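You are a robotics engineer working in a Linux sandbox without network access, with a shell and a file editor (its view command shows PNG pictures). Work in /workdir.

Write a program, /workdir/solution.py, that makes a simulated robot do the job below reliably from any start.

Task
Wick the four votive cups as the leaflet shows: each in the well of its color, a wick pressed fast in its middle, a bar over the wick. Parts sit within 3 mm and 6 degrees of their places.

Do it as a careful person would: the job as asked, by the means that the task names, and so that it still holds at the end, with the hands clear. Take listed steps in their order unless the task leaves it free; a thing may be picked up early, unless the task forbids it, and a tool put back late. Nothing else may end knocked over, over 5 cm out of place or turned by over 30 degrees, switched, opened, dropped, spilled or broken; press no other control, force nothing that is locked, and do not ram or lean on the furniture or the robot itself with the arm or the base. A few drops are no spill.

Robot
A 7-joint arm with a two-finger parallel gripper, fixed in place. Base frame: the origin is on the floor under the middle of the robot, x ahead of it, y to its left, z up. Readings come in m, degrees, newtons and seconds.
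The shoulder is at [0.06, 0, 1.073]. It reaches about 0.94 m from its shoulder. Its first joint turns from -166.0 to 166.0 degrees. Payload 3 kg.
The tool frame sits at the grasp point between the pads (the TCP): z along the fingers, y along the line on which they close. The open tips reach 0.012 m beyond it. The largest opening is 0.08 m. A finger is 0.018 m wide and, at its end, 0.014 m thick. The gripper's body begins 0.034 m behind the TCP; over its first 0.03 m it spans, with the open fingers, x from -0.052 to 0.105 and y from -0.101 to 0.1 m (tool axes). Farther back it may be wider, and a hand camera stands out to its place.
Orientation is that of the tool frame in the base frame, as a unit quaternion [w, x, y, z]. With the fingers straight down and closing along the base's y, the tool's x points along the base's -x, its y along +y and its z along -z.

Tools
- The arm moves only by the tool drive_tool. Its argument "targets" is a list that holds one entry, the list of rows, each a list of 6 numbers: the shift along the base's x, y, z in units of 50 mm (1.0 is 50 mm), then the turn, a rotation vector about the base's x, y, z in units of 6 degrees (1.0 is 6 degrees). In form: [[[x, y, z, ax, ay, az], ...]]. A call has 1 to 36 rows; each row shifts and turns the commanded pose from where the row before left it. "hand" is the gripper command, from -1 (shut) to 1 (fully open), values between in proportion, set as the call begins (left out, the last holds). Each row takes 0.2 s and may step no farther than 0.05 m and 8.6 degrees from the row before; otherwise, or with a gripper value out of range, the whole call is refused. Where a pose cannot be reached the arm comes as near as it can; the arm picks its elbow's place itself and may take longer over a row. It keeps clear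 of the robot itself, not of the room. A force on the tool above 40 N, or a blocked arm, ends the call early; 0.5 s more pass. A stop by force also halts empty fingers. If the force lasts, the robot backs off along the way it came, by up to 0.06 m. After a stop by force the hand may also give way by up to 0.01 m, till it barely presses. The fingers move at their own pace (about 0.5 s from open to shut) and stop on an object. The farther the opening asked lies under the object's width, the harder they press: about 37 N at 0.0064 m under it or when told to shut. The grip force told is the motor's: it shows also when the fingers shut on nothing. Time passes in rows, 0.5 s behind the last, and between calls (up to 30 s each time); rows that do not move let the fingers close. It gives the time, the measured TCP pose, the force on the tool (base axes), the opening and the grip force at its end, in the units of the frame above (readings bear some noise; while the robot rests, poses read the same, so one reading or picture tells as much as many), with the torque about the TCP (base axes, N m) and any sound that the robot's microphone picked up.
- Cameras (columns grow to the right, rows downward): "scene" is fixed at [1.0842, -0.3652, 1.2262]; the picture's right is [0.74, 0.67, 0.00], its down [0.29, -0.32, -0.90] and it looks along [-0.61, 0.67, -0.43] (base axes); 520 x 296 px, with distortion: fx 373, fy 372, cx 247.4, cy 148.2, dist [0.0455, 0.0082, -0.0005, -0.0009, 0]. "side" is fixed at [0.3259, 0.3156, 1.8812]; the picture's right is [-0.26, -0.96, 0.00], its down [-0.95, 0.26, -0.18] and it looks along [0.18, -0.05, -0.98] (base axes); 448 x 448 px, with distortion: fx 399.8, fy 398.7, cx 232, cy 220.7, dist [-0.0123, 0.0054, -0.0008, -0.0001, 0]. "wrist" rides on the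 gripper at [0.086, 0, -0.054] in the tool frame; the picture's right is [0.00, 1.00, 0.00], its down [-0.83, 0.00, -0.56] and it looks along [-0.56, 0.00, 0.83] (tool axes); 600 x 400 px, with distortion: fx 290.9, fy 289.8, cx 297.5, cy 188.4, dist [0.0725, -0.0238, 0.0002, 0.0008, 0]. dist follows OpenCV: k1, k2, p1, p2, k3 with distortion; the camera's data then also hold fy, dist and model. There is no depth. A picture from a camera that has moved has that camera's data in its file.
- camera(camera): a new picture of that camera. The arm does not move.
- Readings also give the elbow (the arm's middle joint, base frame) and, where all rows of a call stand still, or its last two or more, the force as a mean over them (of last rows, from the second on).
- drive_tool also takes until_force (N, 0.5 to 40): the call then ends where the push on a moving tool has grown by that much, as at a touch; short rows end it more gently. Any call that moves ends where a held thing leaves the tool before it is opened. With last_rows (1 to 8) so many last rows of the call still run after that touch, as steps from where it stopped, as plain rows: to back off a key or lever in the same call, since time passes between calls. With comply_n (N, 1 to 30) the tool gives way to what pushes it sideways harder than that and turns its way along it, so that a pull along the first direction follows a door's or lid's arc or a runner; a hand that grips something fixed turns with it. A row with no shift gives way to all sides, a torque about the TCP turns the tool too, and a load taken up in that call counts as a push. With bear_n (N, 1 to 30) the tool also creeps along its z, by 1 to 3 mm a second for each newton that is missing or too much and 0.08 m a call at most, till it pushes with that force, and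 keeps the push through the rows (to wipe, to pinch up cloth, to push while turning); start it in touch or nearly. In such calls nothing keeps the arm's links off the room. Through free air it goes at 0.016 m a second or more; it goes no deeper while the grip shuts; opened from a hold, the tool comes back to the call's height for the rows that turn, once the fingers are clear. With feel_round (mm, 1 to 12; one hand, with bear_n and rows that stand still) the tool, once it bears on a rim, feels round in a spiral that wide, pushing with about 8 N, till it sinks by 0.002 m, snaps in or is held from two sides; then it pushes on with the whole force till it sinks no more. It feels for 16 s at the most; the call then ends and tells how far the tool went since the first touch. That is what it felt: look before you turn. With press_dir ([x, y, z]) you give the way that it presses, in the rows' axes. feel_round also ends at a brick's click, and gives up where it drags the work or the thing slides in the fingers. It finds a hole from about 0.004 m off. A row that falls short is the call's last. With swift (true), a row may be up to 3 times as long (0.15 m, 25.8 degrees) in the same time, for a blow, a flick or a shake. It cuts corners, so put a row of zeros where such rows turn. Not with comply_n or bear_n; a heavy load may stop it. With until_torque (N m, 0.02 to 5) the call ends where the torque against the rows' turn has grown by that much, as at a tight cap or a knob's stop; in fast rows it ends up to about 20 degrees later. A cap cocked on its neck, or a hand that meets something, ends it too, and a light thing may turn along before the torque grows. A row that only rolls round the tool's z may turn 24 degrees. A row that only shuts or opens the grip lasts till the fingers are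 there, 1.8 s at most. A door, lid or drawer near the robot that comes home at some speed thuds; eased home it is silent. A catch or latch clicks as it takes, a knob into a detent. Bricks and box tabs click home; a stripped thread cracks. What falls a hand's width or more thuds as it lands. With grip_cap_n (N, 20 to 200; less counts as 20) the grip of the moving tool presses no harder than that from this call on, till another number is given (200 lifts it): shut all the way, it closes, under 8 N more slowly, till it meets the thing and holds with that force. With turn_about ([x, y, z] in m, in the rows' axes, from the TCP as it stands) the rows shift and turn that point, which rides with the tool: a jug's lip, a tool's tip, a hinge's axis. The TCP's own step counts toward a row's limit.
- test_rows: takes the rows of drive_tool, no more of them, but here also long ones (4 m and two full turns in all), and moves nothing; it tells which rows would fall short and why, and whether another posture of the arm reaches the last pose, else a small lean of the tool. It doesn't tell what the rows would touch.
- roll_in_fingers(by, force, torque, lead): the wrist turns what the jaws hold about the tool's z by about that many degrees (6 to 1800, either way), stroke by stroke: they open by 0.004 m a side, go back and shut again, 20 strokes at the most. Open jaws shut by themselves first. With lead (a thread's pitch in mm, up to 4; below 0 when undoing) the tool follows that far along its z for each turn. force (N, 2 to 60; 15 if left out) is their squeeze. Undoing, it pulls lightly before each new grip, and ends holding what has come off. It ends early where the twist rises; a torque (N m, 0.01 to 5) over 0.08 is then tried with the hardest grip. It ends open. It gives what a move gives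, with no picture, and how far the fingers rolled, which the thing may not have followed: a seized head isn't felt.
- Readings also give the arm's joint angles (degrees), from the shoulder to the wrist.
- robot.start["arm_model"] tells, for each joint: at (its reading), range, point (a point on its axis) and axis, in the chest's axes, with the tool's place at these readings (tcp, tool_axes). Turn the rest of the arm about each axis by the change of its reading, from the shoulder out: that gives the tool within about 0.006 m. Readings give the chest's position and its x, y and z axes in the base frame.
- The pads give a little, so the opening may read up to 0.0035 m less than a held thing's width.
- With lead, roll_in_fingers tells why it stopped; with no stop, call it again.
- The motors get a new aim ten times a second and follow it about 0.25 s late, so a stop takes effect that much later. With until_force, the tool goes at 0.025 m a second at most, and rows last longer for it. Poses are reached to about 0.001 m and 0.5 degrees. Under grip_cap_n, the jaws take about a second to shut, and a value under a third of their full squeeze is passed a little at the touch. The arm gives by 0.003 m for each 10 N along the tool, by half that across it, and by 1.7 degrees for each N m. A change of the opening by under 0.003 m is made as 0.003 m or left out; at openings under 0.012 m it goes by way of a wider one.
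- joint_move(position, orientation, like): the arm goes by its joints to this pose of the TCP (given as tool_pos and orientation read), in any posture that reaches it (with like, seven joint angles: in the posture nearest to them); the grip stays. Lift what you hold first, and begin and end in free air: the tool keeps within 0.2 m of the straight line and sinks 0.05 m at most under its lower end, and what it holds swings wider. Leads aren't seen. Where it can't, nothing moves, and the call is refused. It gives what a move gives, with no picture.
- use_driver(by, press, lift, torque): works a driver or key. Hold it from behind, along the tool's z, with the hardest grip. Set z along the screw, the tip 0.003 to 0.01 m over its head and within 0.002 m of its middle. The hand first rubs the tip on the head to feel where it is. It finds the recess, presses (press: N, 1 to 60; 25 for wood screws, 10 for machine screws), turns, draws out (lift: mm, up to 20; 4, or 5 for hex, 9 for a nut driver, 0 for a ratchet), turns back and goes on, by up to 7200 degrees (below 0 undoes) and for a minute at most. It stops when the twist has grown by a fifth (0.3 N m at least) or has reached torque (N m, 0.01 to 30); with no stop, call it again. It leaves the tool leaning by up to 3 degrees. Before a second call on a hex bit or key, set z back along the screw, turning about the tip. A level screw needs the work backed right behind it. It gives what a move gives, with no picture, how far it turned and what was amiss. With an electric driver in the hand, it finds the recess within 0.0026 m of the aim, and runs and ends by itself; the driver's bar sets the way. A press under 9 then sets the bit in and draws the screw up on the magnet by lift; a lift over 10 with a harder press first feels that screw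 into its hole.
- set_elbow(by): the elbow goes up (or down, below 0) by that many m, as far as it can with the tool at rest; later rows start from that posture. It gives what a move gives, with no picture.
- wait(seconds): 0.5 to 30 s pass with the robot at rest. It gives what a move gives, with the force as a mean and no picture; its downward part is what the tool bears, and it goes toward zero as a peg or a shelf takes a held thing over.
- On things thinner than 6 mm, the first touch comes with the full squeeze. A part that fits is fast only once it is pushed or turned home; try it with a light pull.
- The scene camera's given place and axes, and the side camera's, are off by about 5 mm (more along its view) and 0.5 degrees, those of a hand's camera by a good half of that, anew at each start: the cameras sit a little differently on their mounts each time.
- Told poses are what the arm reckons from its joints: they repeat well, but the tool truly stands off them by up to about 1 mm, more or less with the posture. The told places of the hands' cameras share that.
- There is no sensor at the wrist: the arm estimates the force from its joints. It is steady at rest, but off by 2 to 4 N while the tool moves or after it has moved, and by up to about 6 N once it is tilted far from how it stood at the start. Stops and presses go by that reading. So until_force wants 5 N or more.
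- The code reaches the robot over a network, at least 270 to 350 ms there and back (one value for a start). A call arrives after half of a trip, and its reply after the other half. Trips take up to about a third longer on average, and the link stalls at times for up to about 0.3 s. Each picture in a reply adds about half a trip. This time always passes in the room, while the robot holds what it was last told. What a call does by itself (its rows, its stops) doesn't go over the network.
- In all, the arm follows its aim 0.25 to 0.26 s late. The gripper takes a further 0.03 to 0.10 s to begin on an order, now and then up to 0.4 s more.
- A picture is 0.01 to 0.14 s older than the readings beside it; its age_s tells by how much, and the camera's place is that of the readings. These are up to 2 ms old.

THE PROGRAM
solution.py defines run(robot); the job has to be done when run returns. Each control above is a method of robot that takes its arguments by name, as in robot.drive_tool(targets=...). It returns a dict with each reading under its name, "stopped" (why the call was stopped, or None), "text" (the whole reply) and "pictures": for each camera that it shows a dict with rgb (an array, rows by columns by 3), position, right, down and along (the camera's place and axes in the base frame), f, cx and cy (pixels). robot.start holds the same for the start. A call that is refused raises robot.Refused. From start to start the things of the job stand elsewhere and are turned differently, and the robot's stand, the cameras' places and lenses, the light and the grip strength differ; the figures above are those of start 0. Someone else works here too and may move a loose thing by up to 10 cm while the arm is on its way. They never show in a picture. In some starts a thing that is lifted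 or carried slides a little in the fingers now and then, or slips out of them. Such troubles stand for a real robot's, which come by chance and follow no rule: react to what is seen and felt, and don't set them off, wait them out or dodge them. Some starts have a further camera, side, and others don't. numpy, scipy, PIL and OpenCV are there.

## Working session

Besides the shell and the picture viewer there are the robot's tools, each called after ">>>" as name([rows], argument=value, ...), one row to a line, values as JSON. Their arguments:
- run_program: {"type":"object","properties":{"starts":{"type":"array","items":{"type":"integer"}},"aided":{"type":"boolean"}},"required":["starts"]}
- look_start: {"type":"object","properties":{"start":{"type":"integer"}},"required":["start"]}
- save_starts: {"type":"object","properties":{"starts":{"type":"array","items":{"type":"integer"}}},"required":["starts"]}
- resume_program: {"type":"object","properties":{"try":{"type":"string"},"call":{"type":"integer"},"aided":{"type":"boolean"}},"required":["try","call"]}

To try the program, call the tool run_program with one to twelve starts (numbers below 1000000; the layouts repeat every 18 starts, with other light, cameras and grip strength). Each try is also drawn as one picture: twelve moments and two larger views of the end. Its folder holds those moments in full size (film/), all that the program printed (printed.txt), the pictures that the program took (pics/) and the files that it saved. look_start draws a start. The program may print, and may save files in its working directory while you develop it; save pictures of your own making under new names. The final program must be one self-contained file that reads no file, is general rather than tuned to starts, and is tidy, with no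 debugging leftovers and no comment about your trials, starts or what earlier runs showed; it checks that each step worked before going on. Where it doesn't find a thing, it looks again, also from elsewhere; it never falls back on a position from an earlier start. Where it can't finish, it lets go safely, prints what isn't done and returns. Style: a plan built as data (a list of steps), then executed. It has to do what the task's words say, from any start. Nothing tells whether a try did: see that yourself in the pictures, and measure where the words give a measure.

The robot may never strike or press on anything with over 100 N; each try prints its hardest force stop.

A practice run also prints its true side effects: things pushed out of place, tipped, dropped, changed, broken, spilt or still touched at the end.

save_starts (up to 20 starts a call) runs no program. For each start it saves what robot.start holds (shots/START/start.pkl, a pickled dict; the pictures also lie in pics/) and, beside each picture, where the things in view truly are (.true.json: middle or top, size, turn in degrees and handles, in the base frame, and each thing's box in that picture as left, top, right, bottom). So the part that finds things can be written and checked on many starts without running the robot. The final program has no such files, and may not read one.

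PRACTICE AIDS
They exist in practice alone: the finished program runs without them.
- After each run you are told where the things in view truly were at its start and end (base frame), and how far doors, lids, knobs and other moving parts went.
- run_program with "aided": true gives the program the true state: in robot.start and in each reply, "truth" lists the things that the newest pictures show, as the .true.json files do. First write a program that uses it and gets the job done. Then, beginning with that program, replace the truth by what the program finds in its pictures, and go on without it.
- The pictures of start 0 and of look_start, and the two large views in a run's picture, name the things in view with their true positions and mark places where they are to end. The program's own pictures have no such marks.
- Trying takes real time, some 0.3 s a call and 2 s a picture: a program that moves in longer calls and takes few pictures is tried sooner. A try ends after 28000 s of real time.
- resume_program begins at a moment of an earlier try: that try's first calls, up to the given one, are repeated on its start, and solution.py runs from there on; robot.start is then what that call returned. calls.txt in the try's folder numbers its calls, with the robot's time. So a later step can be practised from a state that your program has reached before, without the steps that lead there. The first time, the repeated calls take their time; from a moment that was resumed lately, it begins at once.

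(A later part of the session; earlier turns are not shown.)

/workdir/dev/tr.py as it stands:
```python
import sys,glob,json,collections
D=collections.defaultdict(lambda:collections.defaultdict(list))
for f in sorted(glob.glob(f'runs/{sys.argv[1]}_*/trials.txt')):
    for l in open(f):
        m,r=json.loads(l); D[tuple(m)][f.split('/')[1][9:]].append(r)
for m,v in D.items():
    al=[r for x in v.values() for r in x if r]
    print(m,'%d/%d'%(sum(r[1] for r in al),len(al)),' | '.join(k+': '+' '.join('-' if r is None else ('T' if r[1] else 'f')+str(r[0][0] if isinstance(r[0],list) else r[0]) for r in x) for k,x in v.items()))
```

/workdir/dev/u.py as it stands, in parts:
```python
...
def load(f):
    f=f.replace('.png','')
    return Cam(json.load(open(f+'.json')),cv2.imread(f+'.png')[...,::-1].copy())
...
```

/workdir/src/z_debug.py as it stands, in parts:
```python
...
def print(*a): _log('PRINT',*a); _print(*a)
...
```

>>> run_program(starts=[74,76,72,82,86,92], aided=true)

```text
start 74: the program ran to its end; ended at 1045 s after 681 calls; force stops 0; side effects: none; picture: runs/041_start74/film.png
truly, at the start (base frame, m): pouring plate middle [0.31, 0.586, 0.75], turned -139.0 degrees; white votive cup middle [0.185, 0.658, 0.766], turned -85.0 degrees; votive wick middle [0.48, 0.448, 0.777], turned 171.0 degrees; centering bar middle [0.407, 0.47, 0.747], turned 150.0 degrees; green votive cup middle [0.11, 0.576, 0.766], turned 19.0 degrees; votive wick middle [0.541, 0.441, 0.777], turned 87.0 degrees; centering bar middle [0.617, 0.508, 0.747], turned -142.0 degrees; blue votive cup middle [0.028, 0.644, 0.766], turned 163.0 degrees; votive wick middle [0.721, 0.342, 0.777], turned -60.0 degrees; centering bar middle [0.67,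 0.463, 0.747], turned -103.0 degrees; red votive cup middle [0.109, 0.736, 0.766], turned 79.0 degrees; votive wick middle [0.693, 0.29, 0.777], turned -7.0 degrees; centering bar middle [0.518, 0.128, 0.747], turned 28.0 degrees
truly, at the end (base frame, m): pouring plate middle [0.31, 0.586, 0.75], turned -139.0 degrees; white votive cup middle [0.185, 0.658, 0.766], turned -85.0 degrees; votive wick middle [0.348, 0.607, 0.795], turned -114.0 degrees; centering bar middle [0.407, 0.47, 0.747], turned 150.0 degrees; green votive cup middle [0.349, 0.606, 0.778], turned 66.0 degrees; votive wick middle [0.541, 0.441, 0.777], turned 87.0 degrees; centering bar middle [0.617, 0.508, 0.747], turned -142.0 degrees; blue votive cup middle [0.028, 0.644, 0.766], turned 163.0 degrees; votive wick middle [0.721, 0.342, 0.777], turned -60.0 degrees; centering bar middle [0.67, 0.463, 0.747], turned -103.0 degrees; red votive cup middle [0.109, 0.736, 0.766], turned 79.0 degrees; votive wick middle [0.693, 0.29, 0.777], turned -7.0 degrees; centering bar middle [0.518, 0.128, 0.747], turned 28.0 degrees; leaflet middle [0.562, 0.796, 0.873], turned -46.0 degrees

start 76: the program ran to its end; ended at 1077 s after 666 calls; force stops 0; side effects: none; picture: runs/041_start76/film.png
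truly, at the start (base frame, m): pouring plate middle [0.012, 0.654, 0.75], turned 1.0 degrees; white votive cup middle [-0.153, 0.51, 0.766], turned 112.0 degrees; votive wick middle [0.274, 0.728, 0.777], turned 17.0 degrees; centering bar middle [0.361, 0.532, 0.747], turned 109.0 degrees; green votive cup middle [0.261, 0.593, 0.766], turned -113.0 degrees; votive wick middle [0.299, 0.528, 0.777], turned -14.0 degrees; centering bar middle [0.389, 0.724, 0.747], turned 25.0 degrees; blue votive cup middle [-0.056, 0.419, 0.766], turned 61.0 degrees; votive wick middle [0.439, 0.579, 0.777], turned 26.0 degrees; centering bar middle [0.433, 0.412, 0.747], turned 128.0 degrees; red votive cup middle [0.1, 0.507, 0.766], turned -19.0 degrees; votive wick middle [0.534, 0.517, 0.777], turned 75.0 degrees; centering bar middle [0.543, 0.405, 0.747], turned 93.0 degrees; sealed travel tin middle [-0.42, 0.49, 0.75], turned 0.0 degrees
truly, at the end (base frame, m): pouring plate middle [0.012, 0.654, 0.75], turned 1.0 degrees; white votive cup middle [-0.153, 0.51, 0.766], turned 112.0 degrees; votive wick middle [0.274, 0.728, 0.777], turned 17.0 degrees; centering bar middle [0.361, 0.532, 0.747], turned 109.0 degrees; green votive cup middle [-0.031, 0.665, 0.778], turned 11.0 degrees; votive wick middle [-0.031, 0.666, 0.795], turned 32.0 degrees; centering bar middle [0.389, 0.724, 0.747], turned 25.0 degrees; blue votive cup middle [-0.056, 0.419, 0.766], turned 61.0 degrees; votive wick middle [0.439, 0.579, 0.777], turned 26.0 degrees; centering bar middle [0.433, 0.412, 0.747], turned 128.0 degrees; red votive cup middle [0.1, 0.507, 0.766], turned -19.0 degrees; votive wick middle [0.534, 0.517, 0.777], turned 75.0 degrees; centering bar middle [0.543, 0.405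, 0.747], turned 93.0 degrees; leaflet middle [0.252, 0.874, 0.873], turned -2.0 degrees; match pack middle [-0.42, 0.6, 0.748], turned 0.0 degrees; sealed travel tin middle [-0.42, 0.49, 0.75], turned 0.0 degrees
truly, parts that move: blue mailer right inner wall turns from 90 (shut) to 0 (open) degrees: 0 at the start, 0 to 0 on the way, 0 at the end

start 72: the program ran to its end; ended at 1076 s after 662 calls; force stops 0; side effects: none; picture: runs/041_start72/film.png
truly, at the start (base frame, m): pouring plate middle [0.602, 0.407, 0.75], turned 94.0 degrees; white votive cup middle [0.293, 0.68, 0.766], turned 23.0 degrees; votive wick middle [0.762, 0.277, 0.777], turned -44.0 degrees; centering bar middle [0.657, 0.154, 0.747], turned 17.0 degrees; green votive cup middle [0.422, 0.274, 0.766], turned -146.0 degrees; votive wick middle [0.798, 0.257, 0.777], turned -55.0 degrees; centering bar middle [0.862, 0.343, 0.747], turned 164.0 degrees; blue votive cup middle [0.44, 0.625, 0.766], turned -111.0 degrees; votive wick middle [0.838, 0.134, 0.777], turned -11.0 degrees; centering bar middle [0.725, 0.007, 0.747], turned 51.0 degrees; red votive cup middle [0.284, 0.474, 0.766], turned -29.0 degrees; votive wick middle [0.801, 0.091, 0.777], turned -57.0 degrees; centering bar middle [0.689, 0.107, 0.747], turned 54.0 degrees
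truly, at the end (base frame, m): pouring plate middle [0.602, 0.407, 0.75], turned 94.0 degrees; white votive cup middle [0.293, 0.68, 0.766], turned 23.0 degrees; votive wick middle [0.762, 0.277, 0.777], turned -44.0 degrees; centering bar middle [0.657, 0.154, 0.747], turned 17.0 degrees; green votive cup middle [0.593, 0.364, 0.778], turned -175.0 degrees; votive wick middle [0.798, 0.257, 0.777], turned -55.0 degrees; centering bar middle [0.862, 0.343, 0.747], turned 164.0 degrees; blue votive cup middle [0.44, 0.625, 0.766], turned -111.0 degrees; votive wick middle [0.594, 0.364, 0.795], turned 12.0 degrees; centering bar middle [0.725, 0.007, 0.747], turned 51.0 degrees; red votive cup middle [0.284, 0.474, 0.766], turned -29.0 degrees; votive wick middle [0.801, 0.091, 0.777], turned -57.0 degrees; centering bar middle [0.689, 0.107, 0.747], turned 54.0 degrees; leaflet middle [0.827, 0.612, 0.873], turned -44.0 degrees
truly, parts that move: blue mailer right inner wall turns from 90 (shut) to 0 (open) degrees: 0 at the start, 0 to 0 on the way, 0 at the end

start 82: the program ran to its end; ended at 659 s after 424 calls; force stops 0; side effects: none; picture: runs/041_start82/film.png
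truly, at the start (base frame, m): pouring plate middle [0.378, 0.42, 0.75], turned -124.0 degrees; white votive cup middle [0.3, 0.601, 0.766], turned -44.0 degrees; votive wick middle [0.499, 0.205, 0.777], turned 46.0 degrees; centering bar middle [0.595, 0.359, 0.747], turned 33.0 degrees; green votive cup middle [0.2, 0.558, 0.766], turned -153.0 degrees; votive wick middle [0.579, 0.263, 0.777], turned -54.0 degrees; centering bar middle [0.65, 0.314, 0.747], turned 119.0 degrees; blue votive cup middle [0.199, 0.716, 0.766], turned 154.0 degrees; votive wick middle [0.709, 0.206, 0.777], turned -15.0 degrees; centering bar middle [0.603, 0.178, 0.747], turned -58.0 degrees; red votive cup middle [0.442, 0.266, 0.766], turned -133.0 degrees; votive wick middle [0.769, 0.123, 0.777], turned -105.0 degrees; centering bar middle [0.564, 0.029, 0.747], turned -166.0 degrees
truly, at the end (base frame, m): pouring plate middle [0.378, 0.42, 0.75], turned -124.0 degrees; white votive cup middle [0.3, 0.601, 0.766], turned -44.0 degrees; votive wick middle [0.412, 0.45, 0.795], turned 28.0 degrees; centering bar middle [0.595, 0.359, 0.747], turned 33.0 degrees; green votive cup middle [0.412, 0.45, 0.778], turned 129.0 degrees; votive wick middle [0.579, 0.263, 0.777], turned -54.0 degrees; centering bar middle [0.65, 0.314, 0.747], turned 119.0 degrees; blue votive cup middle [0.199, 0.716, 0.766], turned 154.0 degrees; votive wick middle [0.709, 0.206, 0.777], turned -15.0 degrees; centering bar middle [0.603, 0.178, 0.747], turned -58.0 degrees; red votive cup middle [0.442, 0.266, 0.766], turned -133.0 degrees; votive wick middle [0.769, 0.123, 0.777], turned -105.0 degrees; centering bar middle [0.564, 0.029, 0.747], turned -166.0 degrees; leaflet middle [0.609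, 0.673, 0.873], turned -42.0 degrees
truly, parts that move: blue mailer right inner wall turns from 90 (shut) to 0 (open) degrees: 0 at the start, 0 to 0 on the way, 0 at the end
g<0.04: raise Setback('lost')
                       ^^^^^^^^^^^^^^^^^^^^^
<run_path>.Setback: lost

start 86: the program ran to its end; ended at 1084 s after 701 calls; force stops 0; side effects: none; picture: runs/041_start86/film.png
truly, at the start (base frame, m): pouring plate middle [0.314, 0.509, 0.75], turned -94.0 degrees; white votive cup middle [0.055, 0.381, 0.766], turned -141.0 degrees; votive wick middle [0.479, 0.561, 0.777], turned -14.0 degrees; centering bar middle [0.466, 0.478, 0.747], turned -43.0 degrees; green votive cup middle [0.126, 0.502, 0.766], turned -54.0 degrees; votive wick middle [0.518, 0.601, 0.777], turned -11.0 degrees; centering bar middle [0.593, 0.514, 0.747], turned 83.0 degrees; blue votive cup middle [-0.115, 0.622, 0.766], turned 120.0 degrees; votive wick middle [0.607, 0.696, 0.777], turned -14.0 degrees; centering bar middle [0.548, 0.409, 0.747], turned 85.0 degrees; red votive cup middle [-0.06, 0.371, 0.766], turned -66.0 degrees; votive wick middle [0.718, 0.456, 0.777], turned 4.0 degrees; centering bar middle [0.639, 0.372, 0.747], turned 51.0 degrees
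truly, at the end (base frame, m): pouring plate middle [0.314, 0.509, 0.75], turned -94.0 degrees; white votive cup middle [0.055, 0.381, 0.766], turned -141.0 degrees; votive wick middle [0.329, 0.551, 0.795], turned -53.0 degrees; centering bar middle [0.466, 0.478, 0.747], turned -43.0 degrees; green votive cup middle [0.329, 0.552, 0.778], turned -126.0 degrees; votive wick middle [0.518, 0.601, 0.777], turned -11.0 degrees; centering bar middle [0.593, 0.514, 0.747], turned 83.0 degrees; blue votive cup middle [-0.115, 0.622, 0.766], turned 120.0 degrees; votive wick middle [0.607, 0.696, 0.777], turned -14.0 degrees; centering bar middle [0.548, 0.409, 0.747], turned 85.0 degrees; red votive cup middle [-0.06, 0.371, 0.766], turned -66.0 degrees; votive wick middle [0.718, 0.456, 0.777], turned 4.0 degrees; centering bar middle [0.639, 0.372, 0.747], turned 51.0 degrees; leaflet middle [0.368, 0.865, 0.873], turned 0.0 degrees
truly, parts that move: blue mailer right inner wall turns from 90 (shut) to 0 (open) degrees: 0 at the start, 0 to 0 on the way, 0 at the end

start 92: the program ran to its end; ended at 738 s after 458 calls; force stops 0; side effects: none; picture: runs/041_start92/film.png
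truly, at the start (base frame, m): pouring plate middle [0.31, 0.586, 0.75], turned -139.0 degrees; white votive cup middle [0.185, 0.658, 0.766], turned -85.0 degrees; votive wick middle [0.48, 0.448, 0.777], turned 171.0 degrees; centering bar middle [0.407, 0.47, 0.747], turned 150.0 degrees; green votive cup middle [0.11, 0.576, 0.766], turned 19.0 degrees; votive wick middle [0.541, 0.441, 0.777], turned 87.0 degrees; centering bar middle [0.617, 0.508, 0.747], turned -142.0 degrees; blue votive cup middle [0.028, 0.644, 0.766], turned 163.0 degrees; votive wick middle [0.721, 0.342, 0.777], turned -60.0 degrees; centering bar middle [0.67, 0.463, 0.747], turned -103.0 degrees; red votive cup middle [0.109, 0.736, 0.766], turned 79.0 degrees; votive wick middle [0.693, 0.29, 0.777], turned -7.0 degrees; centering bar middle [0.518, 0.128, 0.747], turned 28.0 degrees
truly, at the end (base frame, m): pouring plate middle [0.31, 0.586, 0.75], turned -139.0 degrees; white votive cup middle [0.185, 0.658, 0.766], turned -85.0 degrees; votive wick middle [0.336, 0.565, 0.804], turned -109.0 degrees; centering bar middle [0.407, 0.47, 0.747], turned 150.0 degrees; green votive cup middle [0.336, 0.565, 0.786], turned 63.0 degrees; votive wick middle [0.541, 0.441, 0.777], turned 87.0 degrees; centering bar middle [0.617, 0.508, 0.747], turned -142.0 degrees; blue votive cup middle [0.028, 0.644, 0.766], turned 163.0 degrees; votive wick middle [0.721, 0.342, 0.777], turned -60.0 degrees; centering bar middle [0.67, 0.463, 0.747], turned -103.0 degrees; red votive cup middle [0.109, 0.736, 0.766], turned 79.0 degrees; votive wick middle [0.693, 0.29, 0.777], turned -7.0 degrees; centering bar middle [0.518, 0.128, 0.747], turned 28.0 degrees; leaflet middle [0.562, 0.796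, 0.873], turned -46.0 degrees
g<0.04: raise Setback('lost')
                       ^^^^^^^^^^^^^^^^^^^^^
<run_path>.Setback: lost
```

```bash
cd /workdir && python3 dev/tr.py 041 | cut -c1-330; head -8 runs/041_start72/trials.txt | cut -c1-220
```

```text
('G', 0, 0.828, 200) 7/16 72: f0.51 f0.66 f0.17 | 74: f-0.26 f-0.17 T0.06 | 76: f-0.44 T0.2 f-0.04 | 82: T0.01 f0.35 | 86: f0.45 T0.28 T-0.13 | 92: T0.49 T-0.54
('G', 0, 0.828, 20) 7/16 72: f0.66 f0.84 f0.13 | 74: T0.68 T-0.05 T0.5 | 76: T0.1 f-0.03 f-0.44 | 82: f0.23 T-0.28 | 86: T0.03 f-0.59 f-0.03 | 92: f0.35 T-0.29
('G', 0, 0.84, 20) 12/16 72: f0.16 T0.01 T-0.09 | 74: T0.08 f0.13 f0.93 | 76: T0.04 f0.07 T0.38 | 82: T-0.01 T0.19 | 86: T-1.12 T-0.61 T-0.06 | 92: T-0.23 T-0.12
('G', 0.0008, 0.828, 20) 6/16 72: T0.88 T0.75 T0.59 | 74: f1.38 T0.95 f1.29 | 76: f1.12 f0.85 f0.86 | 82: T0.54 f0.64 | 86: T0.81 f1.35 f1.4 | 92: f1.56 f0.44
('R', 1) 10/14 72: T2.7 f2.9 f3.1 | 74: T2.1 T2.2 T2.1 | 76: f2.7 T2.2 T2.4 | 82: T2.7 | 86: T2.1 f2.3 T3.9 | 92: T2.9
('G', 0, 0.84, 200) 8/14 72: f0.02 f0.49 T0.02 | 74: T-0.08 f-0.17 f-0.33 | 76: T-0.35 T-0.09 f-0.24 | 82: T-0.2 | 86: T-0.93 f-0.19 T-0.14 | 92: T-0.67
('R', 0) 1/4 72: f2.2 | 74: f2.1 | 76: T2.3 | 86: f2.4
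[["G", 0, 0.828, 200], [[0.51, [0.1, -0.4, -0.3, -0.6, -0.5, -0.6, 1.1, 0.9, 1.8, 4.3], [0.51, 0.48, -0.83, 0.52, 0.51], 0.58, [-0.2, -0.2, 0.4], false], false]]
[["G", 0, 0.828, 20], [[0.66, [0.0, 0.0, 0.0, 0.1, 0.7, 0.7, 1.6, 1.7, 2.8], [0.66, 0.65, -0.67, -0.67, 0.66], 0.6, [1.6, 0.0, 0.1], false], false]]
[["G", 0, 0.84, 20], [[0.16, [-0.1, 0.1, 0.2, 0.1, 0.8, 0.7, 2.0, 2.1], [-0.34, -0.35, -0.37, 0.16], 0.59, [-0.2, -0.1, 0.1], false], false]]
[["G", 0.0008, 0.828, 20], [[0.88, [0.1, 0.6, 0.6, 0.5, 0.3, 0.3, 2.8], [-1.74, 0.88], 0.67, [0.0, 0.4, 0.1], false], true]]
[["R", 1], [[2.7, [3.0]], true, 46, 46]]
[["G", 0, 0.84, 200], [[0.02, [0.0, 0.2, 0.2, 0.2, 0.9, 1.0, 3.0], [0.02], 0.55, [0.1, -0.4, 0.0], false], false]]
[["G", 0, 0.828, 200], [[0.66, [0.0, 0.0, -0.7, -0.6, 1.1, 1.5, 1.9, 2.3], [0.68, -0.29, -0.27, -0.3, 0.66], 0.61, [0.0, 0.1, 0.0], false], false]]
[["G", 0, 0.828, 20], [[0.84, [0.8, 0.8, 0.7, 0.6, 0.6, 1.3, 2.4], [-0.64, -0.61, 0.81, -0.51, 0.84], 0.58, [0.4, -0.7, -0.2], false], false]]
```

```bash
cd /workdir && python3 - <<'EOF'
import glob,json,numpy as np
R=[]
for f in sorted(glob.glob('runs/041_*/trials.txt')):
    T=[json.loads(l) for l in open(f)]
    yh=np.median([r[0][3] for m,r in T if m[0]=='G'])
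    for m,r in T:
        if m[0]=='G': R.append((m[2],round(abs(r[0][0]-yh),2),m[3],r[1],f[14:16],r[0][1][-5:],r[0][4]))
for r in sorted(R): print(*r)
EOF
```

```text
0.828 0.01 20 True 72 [0.1, 0.0, 1.7, 1.8, 2.4] [0.2, 0.0, 0.7]
0.828 0.02 20 False 82 [0.8, 0.9, 0.8, 0.8, 3.0] [0.1, 0.0, -0.1]
0.828 0.03 200 True 74 [-0.1, -0.1, 0.0, 1.8, 2.6] [0.9, -0.7, 0.1]
0.828 0.05 200 True 86 [0.4, 0.6, 0.6, 0.6, 2.3] [0.0, -0.1, 0.1]
0.828 0.07 200 False 72 [-0.6, 1.1, 0.9, 1.8, 4.3] [-0.2, -0.2, 0.4]
0.828 0.08 20 False 72 [0.7, 0.7, 1.6, 1.7, 2.8] [1.6, 0.0, 0.1]
0.828 0.08 20 True 74 [-0.2, 1.5, 1.9, 1.9, 4.1] [-0.3, 0.4, 0.2]
0.828 0.08 200 False 72 [-0.6, 1.1, 1.5, 1.9, 2.3] [0.0, 0.1, 0.0]
0.828 0.12 200 False 86 [0.3, 0.2, 1.6, 1.8, 4.3] [-0.7, 0.9, 0.1]
0.828 0.14 200 False 82 [-0.1, 1.3, 1.6, 1.6, 3.7] [0.3, 0.1, -1.2]
0.828 0.17 20 True 72 [-0.3, 1.4, 1.6, 1.5, 2.6] [0.0, 0.1, -0.1]
0.828 0.2 20 False 76 [-0.1, -0.2, 1.2, 1.5, 3.0] [-0.1, -0.1, 0.0]
0.828 0.2 200 False 74 [-0.5, -0.5, 1.3, 1.2, 4.0] [0.4, 0.4, 0.0]
0.828 0.2 200 False 76 [0.5, 1.2, 1.5, 1.2, 3.2] [0.1, -0.2, 0.0]
0.828 0.2 200 False 76 [0.6, 0.5, 1.4, 1.6, 3.0] [0.1, 0.1, 0.1]
0.828 0.2 200 True 82 [-0.2, -0.4, -0.4, 1.9, 2.1] [-0.6, -0.2, 0.2]
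0.828 0.21 20 False 76 [0.2, 0.2, 1.6, 1.5, 2.7] [0.0, 0.4, -0.2]
0.828 0.26 20 False 72 [0.7, 0.6, 0.6, 1.3, 2.4] [0.4, -0.7, -0.2]
0.828 0.29 20 True 92 [-1.1, 0.9, 0.7, 1.1, 3.4] [0.2, -0.4, -0.4]
0.828 0.29 200 False 74 [0.5, 0.5, 0.5, 1.8, 2.8] [-0.2, -0.3, 0.1]
0.828 0.3 20 True 72 [0.6, 0.5, 0.3, 0.3, 2.8] [0.0, 0.4, 0.1]
0.828 0.3 20 True 86 [0.7, 0.7, 1.6, 1.6, 3.8] [0.1, 0.0, 0.0]
0.828 0.33 20 True 82 [0.1, 0.0, 0.1, 0.1, 2.1] [0.4, -0.4, -0.9]
0.828 0.34 20 True 76 [-0.1, 0.9, 0.8, 2.0, 2.4] [-0.4, -0.4, -0.2]
0.828 0.35 20 False 92 [0.8, 0.5, 0.5, 0.6, 2.2] [-0.2, 0.1, -0.1]
0.828 0.36 20 False 86 [0.1, 0.9, 0.9, 0.9, 2.5] [0.0, -0.1, 0.1]
0.828 0.41 200 False 72 [0.0, 0.1, 1.9, 1.3, 2.7] [-0.1, 0.0, 0.0]
0.828 0.43 20 False 82 [0.3, 0.3, 0.1, 0.2, 2.1] [0.0, 0.0, 0.2]
0.828 0.44 20 False 92 [0.5, 0.5, 0.5, 0.4, 2.1] [0.0, -0.1, 0.3]
0.828 0.44 200 True 76 [-0.4, -0.3, 0.7, 0.9, 2.3] [0.3, -0.1, -0.2]
0.828 0.45 20 False 72 [0.2, 0.3, 1.4, 1.8, 4.0] [-0.1, 0.1, -0.2]
0.828 0.46 200 True 86 [0.4, 0.6, 0.6, 1.9, 3.2] [-0.1, -0.3, 0.0]
0.828 0.47 20 True 74 [0.8, 0.8, 1.0, 0.6, 2.4] [0.3, 1.0, 0.0]
0.828 0.48 20 True 86 [-0.5, -0.5, 0.9, 1.1, 3.5] [0.2, 1.1, -1.7]
0.828 0.49 20 True 82 [1.1, 0.8, 1.0, 1.6, 2.2] [0.2, 0.4, 0.2]
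0.828 0.49 200 True 92 [0.5, 0.4, 1.1, 1.2, 3.4] [-0.1, -0.2, 0.1]
0.828 0.54 200 True 92 [-1.0, -0.9, 1.1, 0.6, 2.8] [-0.3, -0.4, 0.1]
0.828 0.65 20 True 74 [0.0, 0.0, 1.2, 1.3, 2.8] [0.4, -0.4, -1.2]
0.828 0.92 20 False 86 [0.2, 0.2, 1.7, 2.0, 4.4] [-0.4, 1.0, 0.0]
0.828 0.92 20 True 74 [0.0, 0.0, 1.3, 1.3, 3.1] [-0.4, -0.3, -0.3]
0.828 1.02 20 False 86 [0.1, 0.2, 1.0, 1.0, 3.2] [-1.4, -0.5, 0.2]
0.828 1.07 20 False 86 [0.0, 0.1, 0.2, 0.3, 2.6] [0.8, 1.0, 0.0]
0.828 1.09 20 False 76 [1.0, 0.9, 1.9, 2.0, 3.3] [-0.2, 0.0, -0.1]
0.828 1.1 20 False 76 [0.5, 0.3, 0.6, 0.8, 2.6] [0.3, -0.3, 1.9]
0.828 1.26 20 False 74 [0.7, 0.7, 0.6, 0.6, 2.6] [0.0, 0.0, 0.0]
0.828 1.35 20 False 74 [0.1, 2.5] [0.1, 0.0, 0.0]
0.828 1.36 20 False 76 [-0.3, -0.1, -0.1, -0.1, 2.4] [-0.5, -0.2, 0.0]
0.828 1.56 20 False 92 [0.2, 0.5, 1.6, 1.8, 3.8] [-0.1, 0.0, 0.2]
0.84 0.0 200 False 76 [0.3, 0.4, 1.9, 1.7, 4.0] [-0.7, -0.6, 0.2]
0.84 0.02 20 True 82 [0.4, 0.5, 1.1, 1.3, 3.4] [0.1, -0.1, 0.1]
0.84 0.05 20 True 74 [0.5, 0.4, 0.4, 2.0, 2.2] [0.2, -0.3, -0.1]
0.84 0.09 200 False 72 [-0.1, 0.0, 0.0, 2.6] [0.0, 0.0, 0.0]
0.84 0.1 20 False 74 [-0.2, -0.2, 1.9, 1.9, 4.2] [0.0, 0.1, 0.0]
0.84 0.11 200 True 74 [1.7, 1.8, 1.7, 1.9, 2.5] [-1.0, 1.2, 1.3]
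0.84 0.11 200 True 76 [-0.2, -0.3, 0.8, 0.7, 2.2] [-0.8, -0.2, 0.4]
0.84 0.12 20 True 92 [-0.1, -0.1, -0.1, 1.8, 2.2] [0.0, 0.0, 0.1]
0.84 0.15 200 True 76 [0.3, 0.2, 0.6, 0.4, 2.5] [-0.2, 0.2, 0.4]
0.84 0.2 200 False 74 [0.0, -0.1, 0.7, 0.7, 2.5] [0.0, 0.1, 0.0]
0.84 0.22 20 True 82 [0.2, 0.5, 0.5, 0.6, 2.8] [-0.4, -0.4, -0.1]
0.84 0.23 20 True 92 [-0.8, 1.3, 1.2, 1.6, 4.0] [-0.3, 0.0, -0.1]
0.84 0.28 20 True 76 [-0.5, -0.7, 1.2, 1.7, 2.5] [0.9, -0.3, -0.4]
0.84 0.31 20 False 76 [0.2, 2.0, 1.7, 1.8, 3.7] [0.1, 0.0, 0.2]
0.84 0.36 200 False 74 [0.4, 0.5, 2.0, 1.6, 3.9] [-0.1, -0.1, -0.3]
0.84 0.39 20 True 86 [-0.3, -0.3, 0.3, 0.2, 2.2] [-0.1, -0.4, 0.0]
0.84 0.41 200 True 82 [-0.1, 0.1, 0.0, 1.6, 2.1] [-0.2, -0.4, -0.1]
0.84 0.42 20 False 72 [0.1, 0.8, 0.7, 2.0, 2.1] [-0.2, -0.1, 0.1]
0.84 0.47 200 True 86 [-0.1, 0.0, 1.8, 1.8, 3.4] [-0.1, -0.2, -0.1]
0.84 0.52 200 False 86 [-0.9, -0.5, -0.4, 1.7, 2.3] [-0.2, -0.4, -0.1]
0.84 0.56 200 False 72 [0.2, 0.2, 0.9, 1.0, 3.0] [0.1, -0.4, 0.0]
0.84 0.56 200 True 72 [0.3, 0.6, 0.7, 0.6, 2.5] [0.0, -0.4, 0.1]
0.84 0.57 20 True 72 [-0.2, 0.0, 0.1, 0.0, 2.1] [0.0, -0.2, 0.0]
0.84 0.62 20 True 76 [0.3, 0.4, 0.4, 0.6, 2.3] [0.3, -0.1, 0.0]
0.84 0.67 20 True 72 [0.3, 0.2, 0.2, 0.2, 2.8] [0.0, -0.2, 0.0]
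0.84 0.67 200 True 92 [1.0, 1.3, 1.3, 1.4, 3.5] [-0.4, -0.2, 0.0]
0.84 0.9 20 False 74 [-1.0, 1.2, 1.6, 1.2, 3.3] [1.7, 1.4, -0.8]
0.84 0.94 20 True 86 [0.8, 0.9, 0.6, 0.5, 2.2] [-1.1, -0.7, 0.4]
0.84 1.26 200 True 86 [0.4, 0.5, 0.5, 0.5, 2.2] [-0.1, 0.3, 0.0]
0.84 1.45 20 True 86 [0.7, 0.8, 1.5, 1.5, 3.7] [0.1, 0.0, 0.0]
```

```bash
cd /workdir && python3 - <<'EOF'
import json,numpy as np
A=np.array(json.load(open('runs/041_start72/aim.json')))
np.set_printoptions(precision=1,suppress=True,linewidth=200)
for a in A[(A[:,0]>84)&(A[:,0]<135)]: print(int(a[0]),'err',a[1:4],'cmd',a[4:7],int(a[7]),int(a[8]),a[9])
EOF
```

```text
85 err [ 0.4 -0.6  1.6] cmd [-0.   0.5  0. ] 2 0 0.7
87 err [0.7 0.2 1.6] cmd [-0.   0.5  0. ] 2 0 1.3
88 err [0.7 0.1 1.8] cmd [0. 0. 0.] 3 0 1.7
89 err [0.7 0.1 1.7] cmd [0.  0.  3.5] 2 0 1.4
91 err [0.7 0.1 1.6] cmd [0. 0. 0.] 3 0 1.5
92 err [0.7 0.1 1.6] cmd [0. 0. 0.] 3 0 1.5
93 err [0.1 0.2 1.1] cmd [-0.9 -1.1 -6.9] 2 0 1.8
94 err [0.1 0.1 1.6] cmd [0. 0. 0.] 3 0 3.8
95 err [ 0.2 -0.   1.2] cmd [ 0.  0. 22.] 6 0 0.7
96 err [0.2 0.5 1.4] cmd [  0.5   0.1 -18.6] 5 0 0.9
97 err [0.1 0.5 1.5] cmd [0. 0. 0.] 3 0 0.8
98 err [ 0.3 -0.5  0.5] cmd [ 0.  -0.5 24.7] 4 0 0.2
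99 err [-0.4 -0.1  0.9] cmd [-0.5  7.   0. ] 4 0 0.4
100 err [ 0.1 -0.3  0.8] cmd [ 0.6  0.6 -4.9] 5 0 0.9
101 err [ 0.1 -0.3  1.3] cmd [ 0.   0.  -0.5] 4 0 0.9
102 err [ 0.1 -0.2  0.8] cmd [ 0.   0.  -0.5] 4 0 0.9
103 err [ 0.  -0.2  1.3] cmd [ 0.   0.  -0.5] 4 0 0.9
104 err [ 0.  -0.2  1.8] cmd [ 0.   0.  -0.5] 4 0 1.0
105 err [-0.1 -0.4  1.7] cmd [ 0.   0.  -0.5] 4 0 1.6
106 err [-0.1 -0.4  2.2] cmd [ 0.   0.  -0.5] 4 0 1.6
107 err [ 0.  -0.3  1.7] cmd [ 0.   0.  -0.5] 4 0 2.5
108 err [ 0.  -0.2  2.7] cmd [ 0.   0.  -0.5] 4 0 2.6
109 err [ 0.1 -0.2  3.1] cmd [ 0.   0.  -0.5] 4 0 3.7
110 err [ 0.1 -0.3  1.9] cmd [0. 0. 8.] 4 0 0.9
111 err [ 0.2 -0.2  1.8] cmd [0. 0. 0.] 3 0 0.9
112 err [ 0.2 -0.1  1.2] cmd [ -0.2  -6.9 -23.9] 6 0 1.8
114 err [ 0.2 -0.7  1.5] cmd [-0.   0.7  0. ] 2 0 2.0
116 err [0.8 0.1 1.3] cmd [-0.   0.7  0. ] 2 0 1.7
118 err [0.7 0.6 1.3] cmd [ 0.  -0.7  0. ] 2 0 1.8
120 err [ 0.3 -0.1  1.7] cmd [ 0.  -0.7  0. ] 2 0 1.8
122 err [ 0.3 -0.8  1.6] cmd [-0.   0.7  0. ] 2 0 1.8
123 err [-0.1 -0.1  1.8] cmd [0. 0. 0.] 7 0 1.9
124 err [ 0.1 -0.1  2.1] cmd [0.  0.  3.5] 2 0 1.7
126 err [ 0.1 -0.1  2.1] cmd [0. 0. 0.] 3 0 1.6
127 err [ 0.1 -0.1  2.1] cmd [0. 0. 0.] 3 0 1.6
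128 err [ 0.5 -0.1  2.6] cmd [ 0.1 -0.8 -6.8] 2 0 1.3
129 err [0.4 0.  2.7] cmd [0. 0. 0.] 3 0 1.0
130 err [ 0.3 -0.2  2. ] cmd [ 0.  0. 22.] 6 0 0.5
131 err [ 0.4 -0.4  2.1] cmd [ -0.2   0.1 -18.9] 5 0 1.9
132 err [ 0.4 -0.4  2.3] cmd [0. 0. 0.] 3 0 1.9
133 err [-0.  -0.2  2.1] cmd [-0.2  0.2 24.7] 4 0 0.7
134 err [0.6 0.1 2.1] cmd [-0.5  7.   0. ] 4 0 0.4
```

```bash
cd /workdir && ls && cat dev/build.sh && wc -l src/*.py
```

```text
dev
pics
runs
shots
sol.py
solution.py
src
start0
#!/bin/sh
cd /workdir; cat src/a_vision.py src/b_job.py > sol.py
if [ "$1" = final ]; then cp sol.py solution.py; else cat sol.py src/z_debug.py $2 > solution.py; fi
python3 -c "import ast;ast.parse(open('/workdir/solution.py').read())"
  504 src/a_vision.py
  816 src/b_job.py
   69 src/z_debug.py
 1389 total
```

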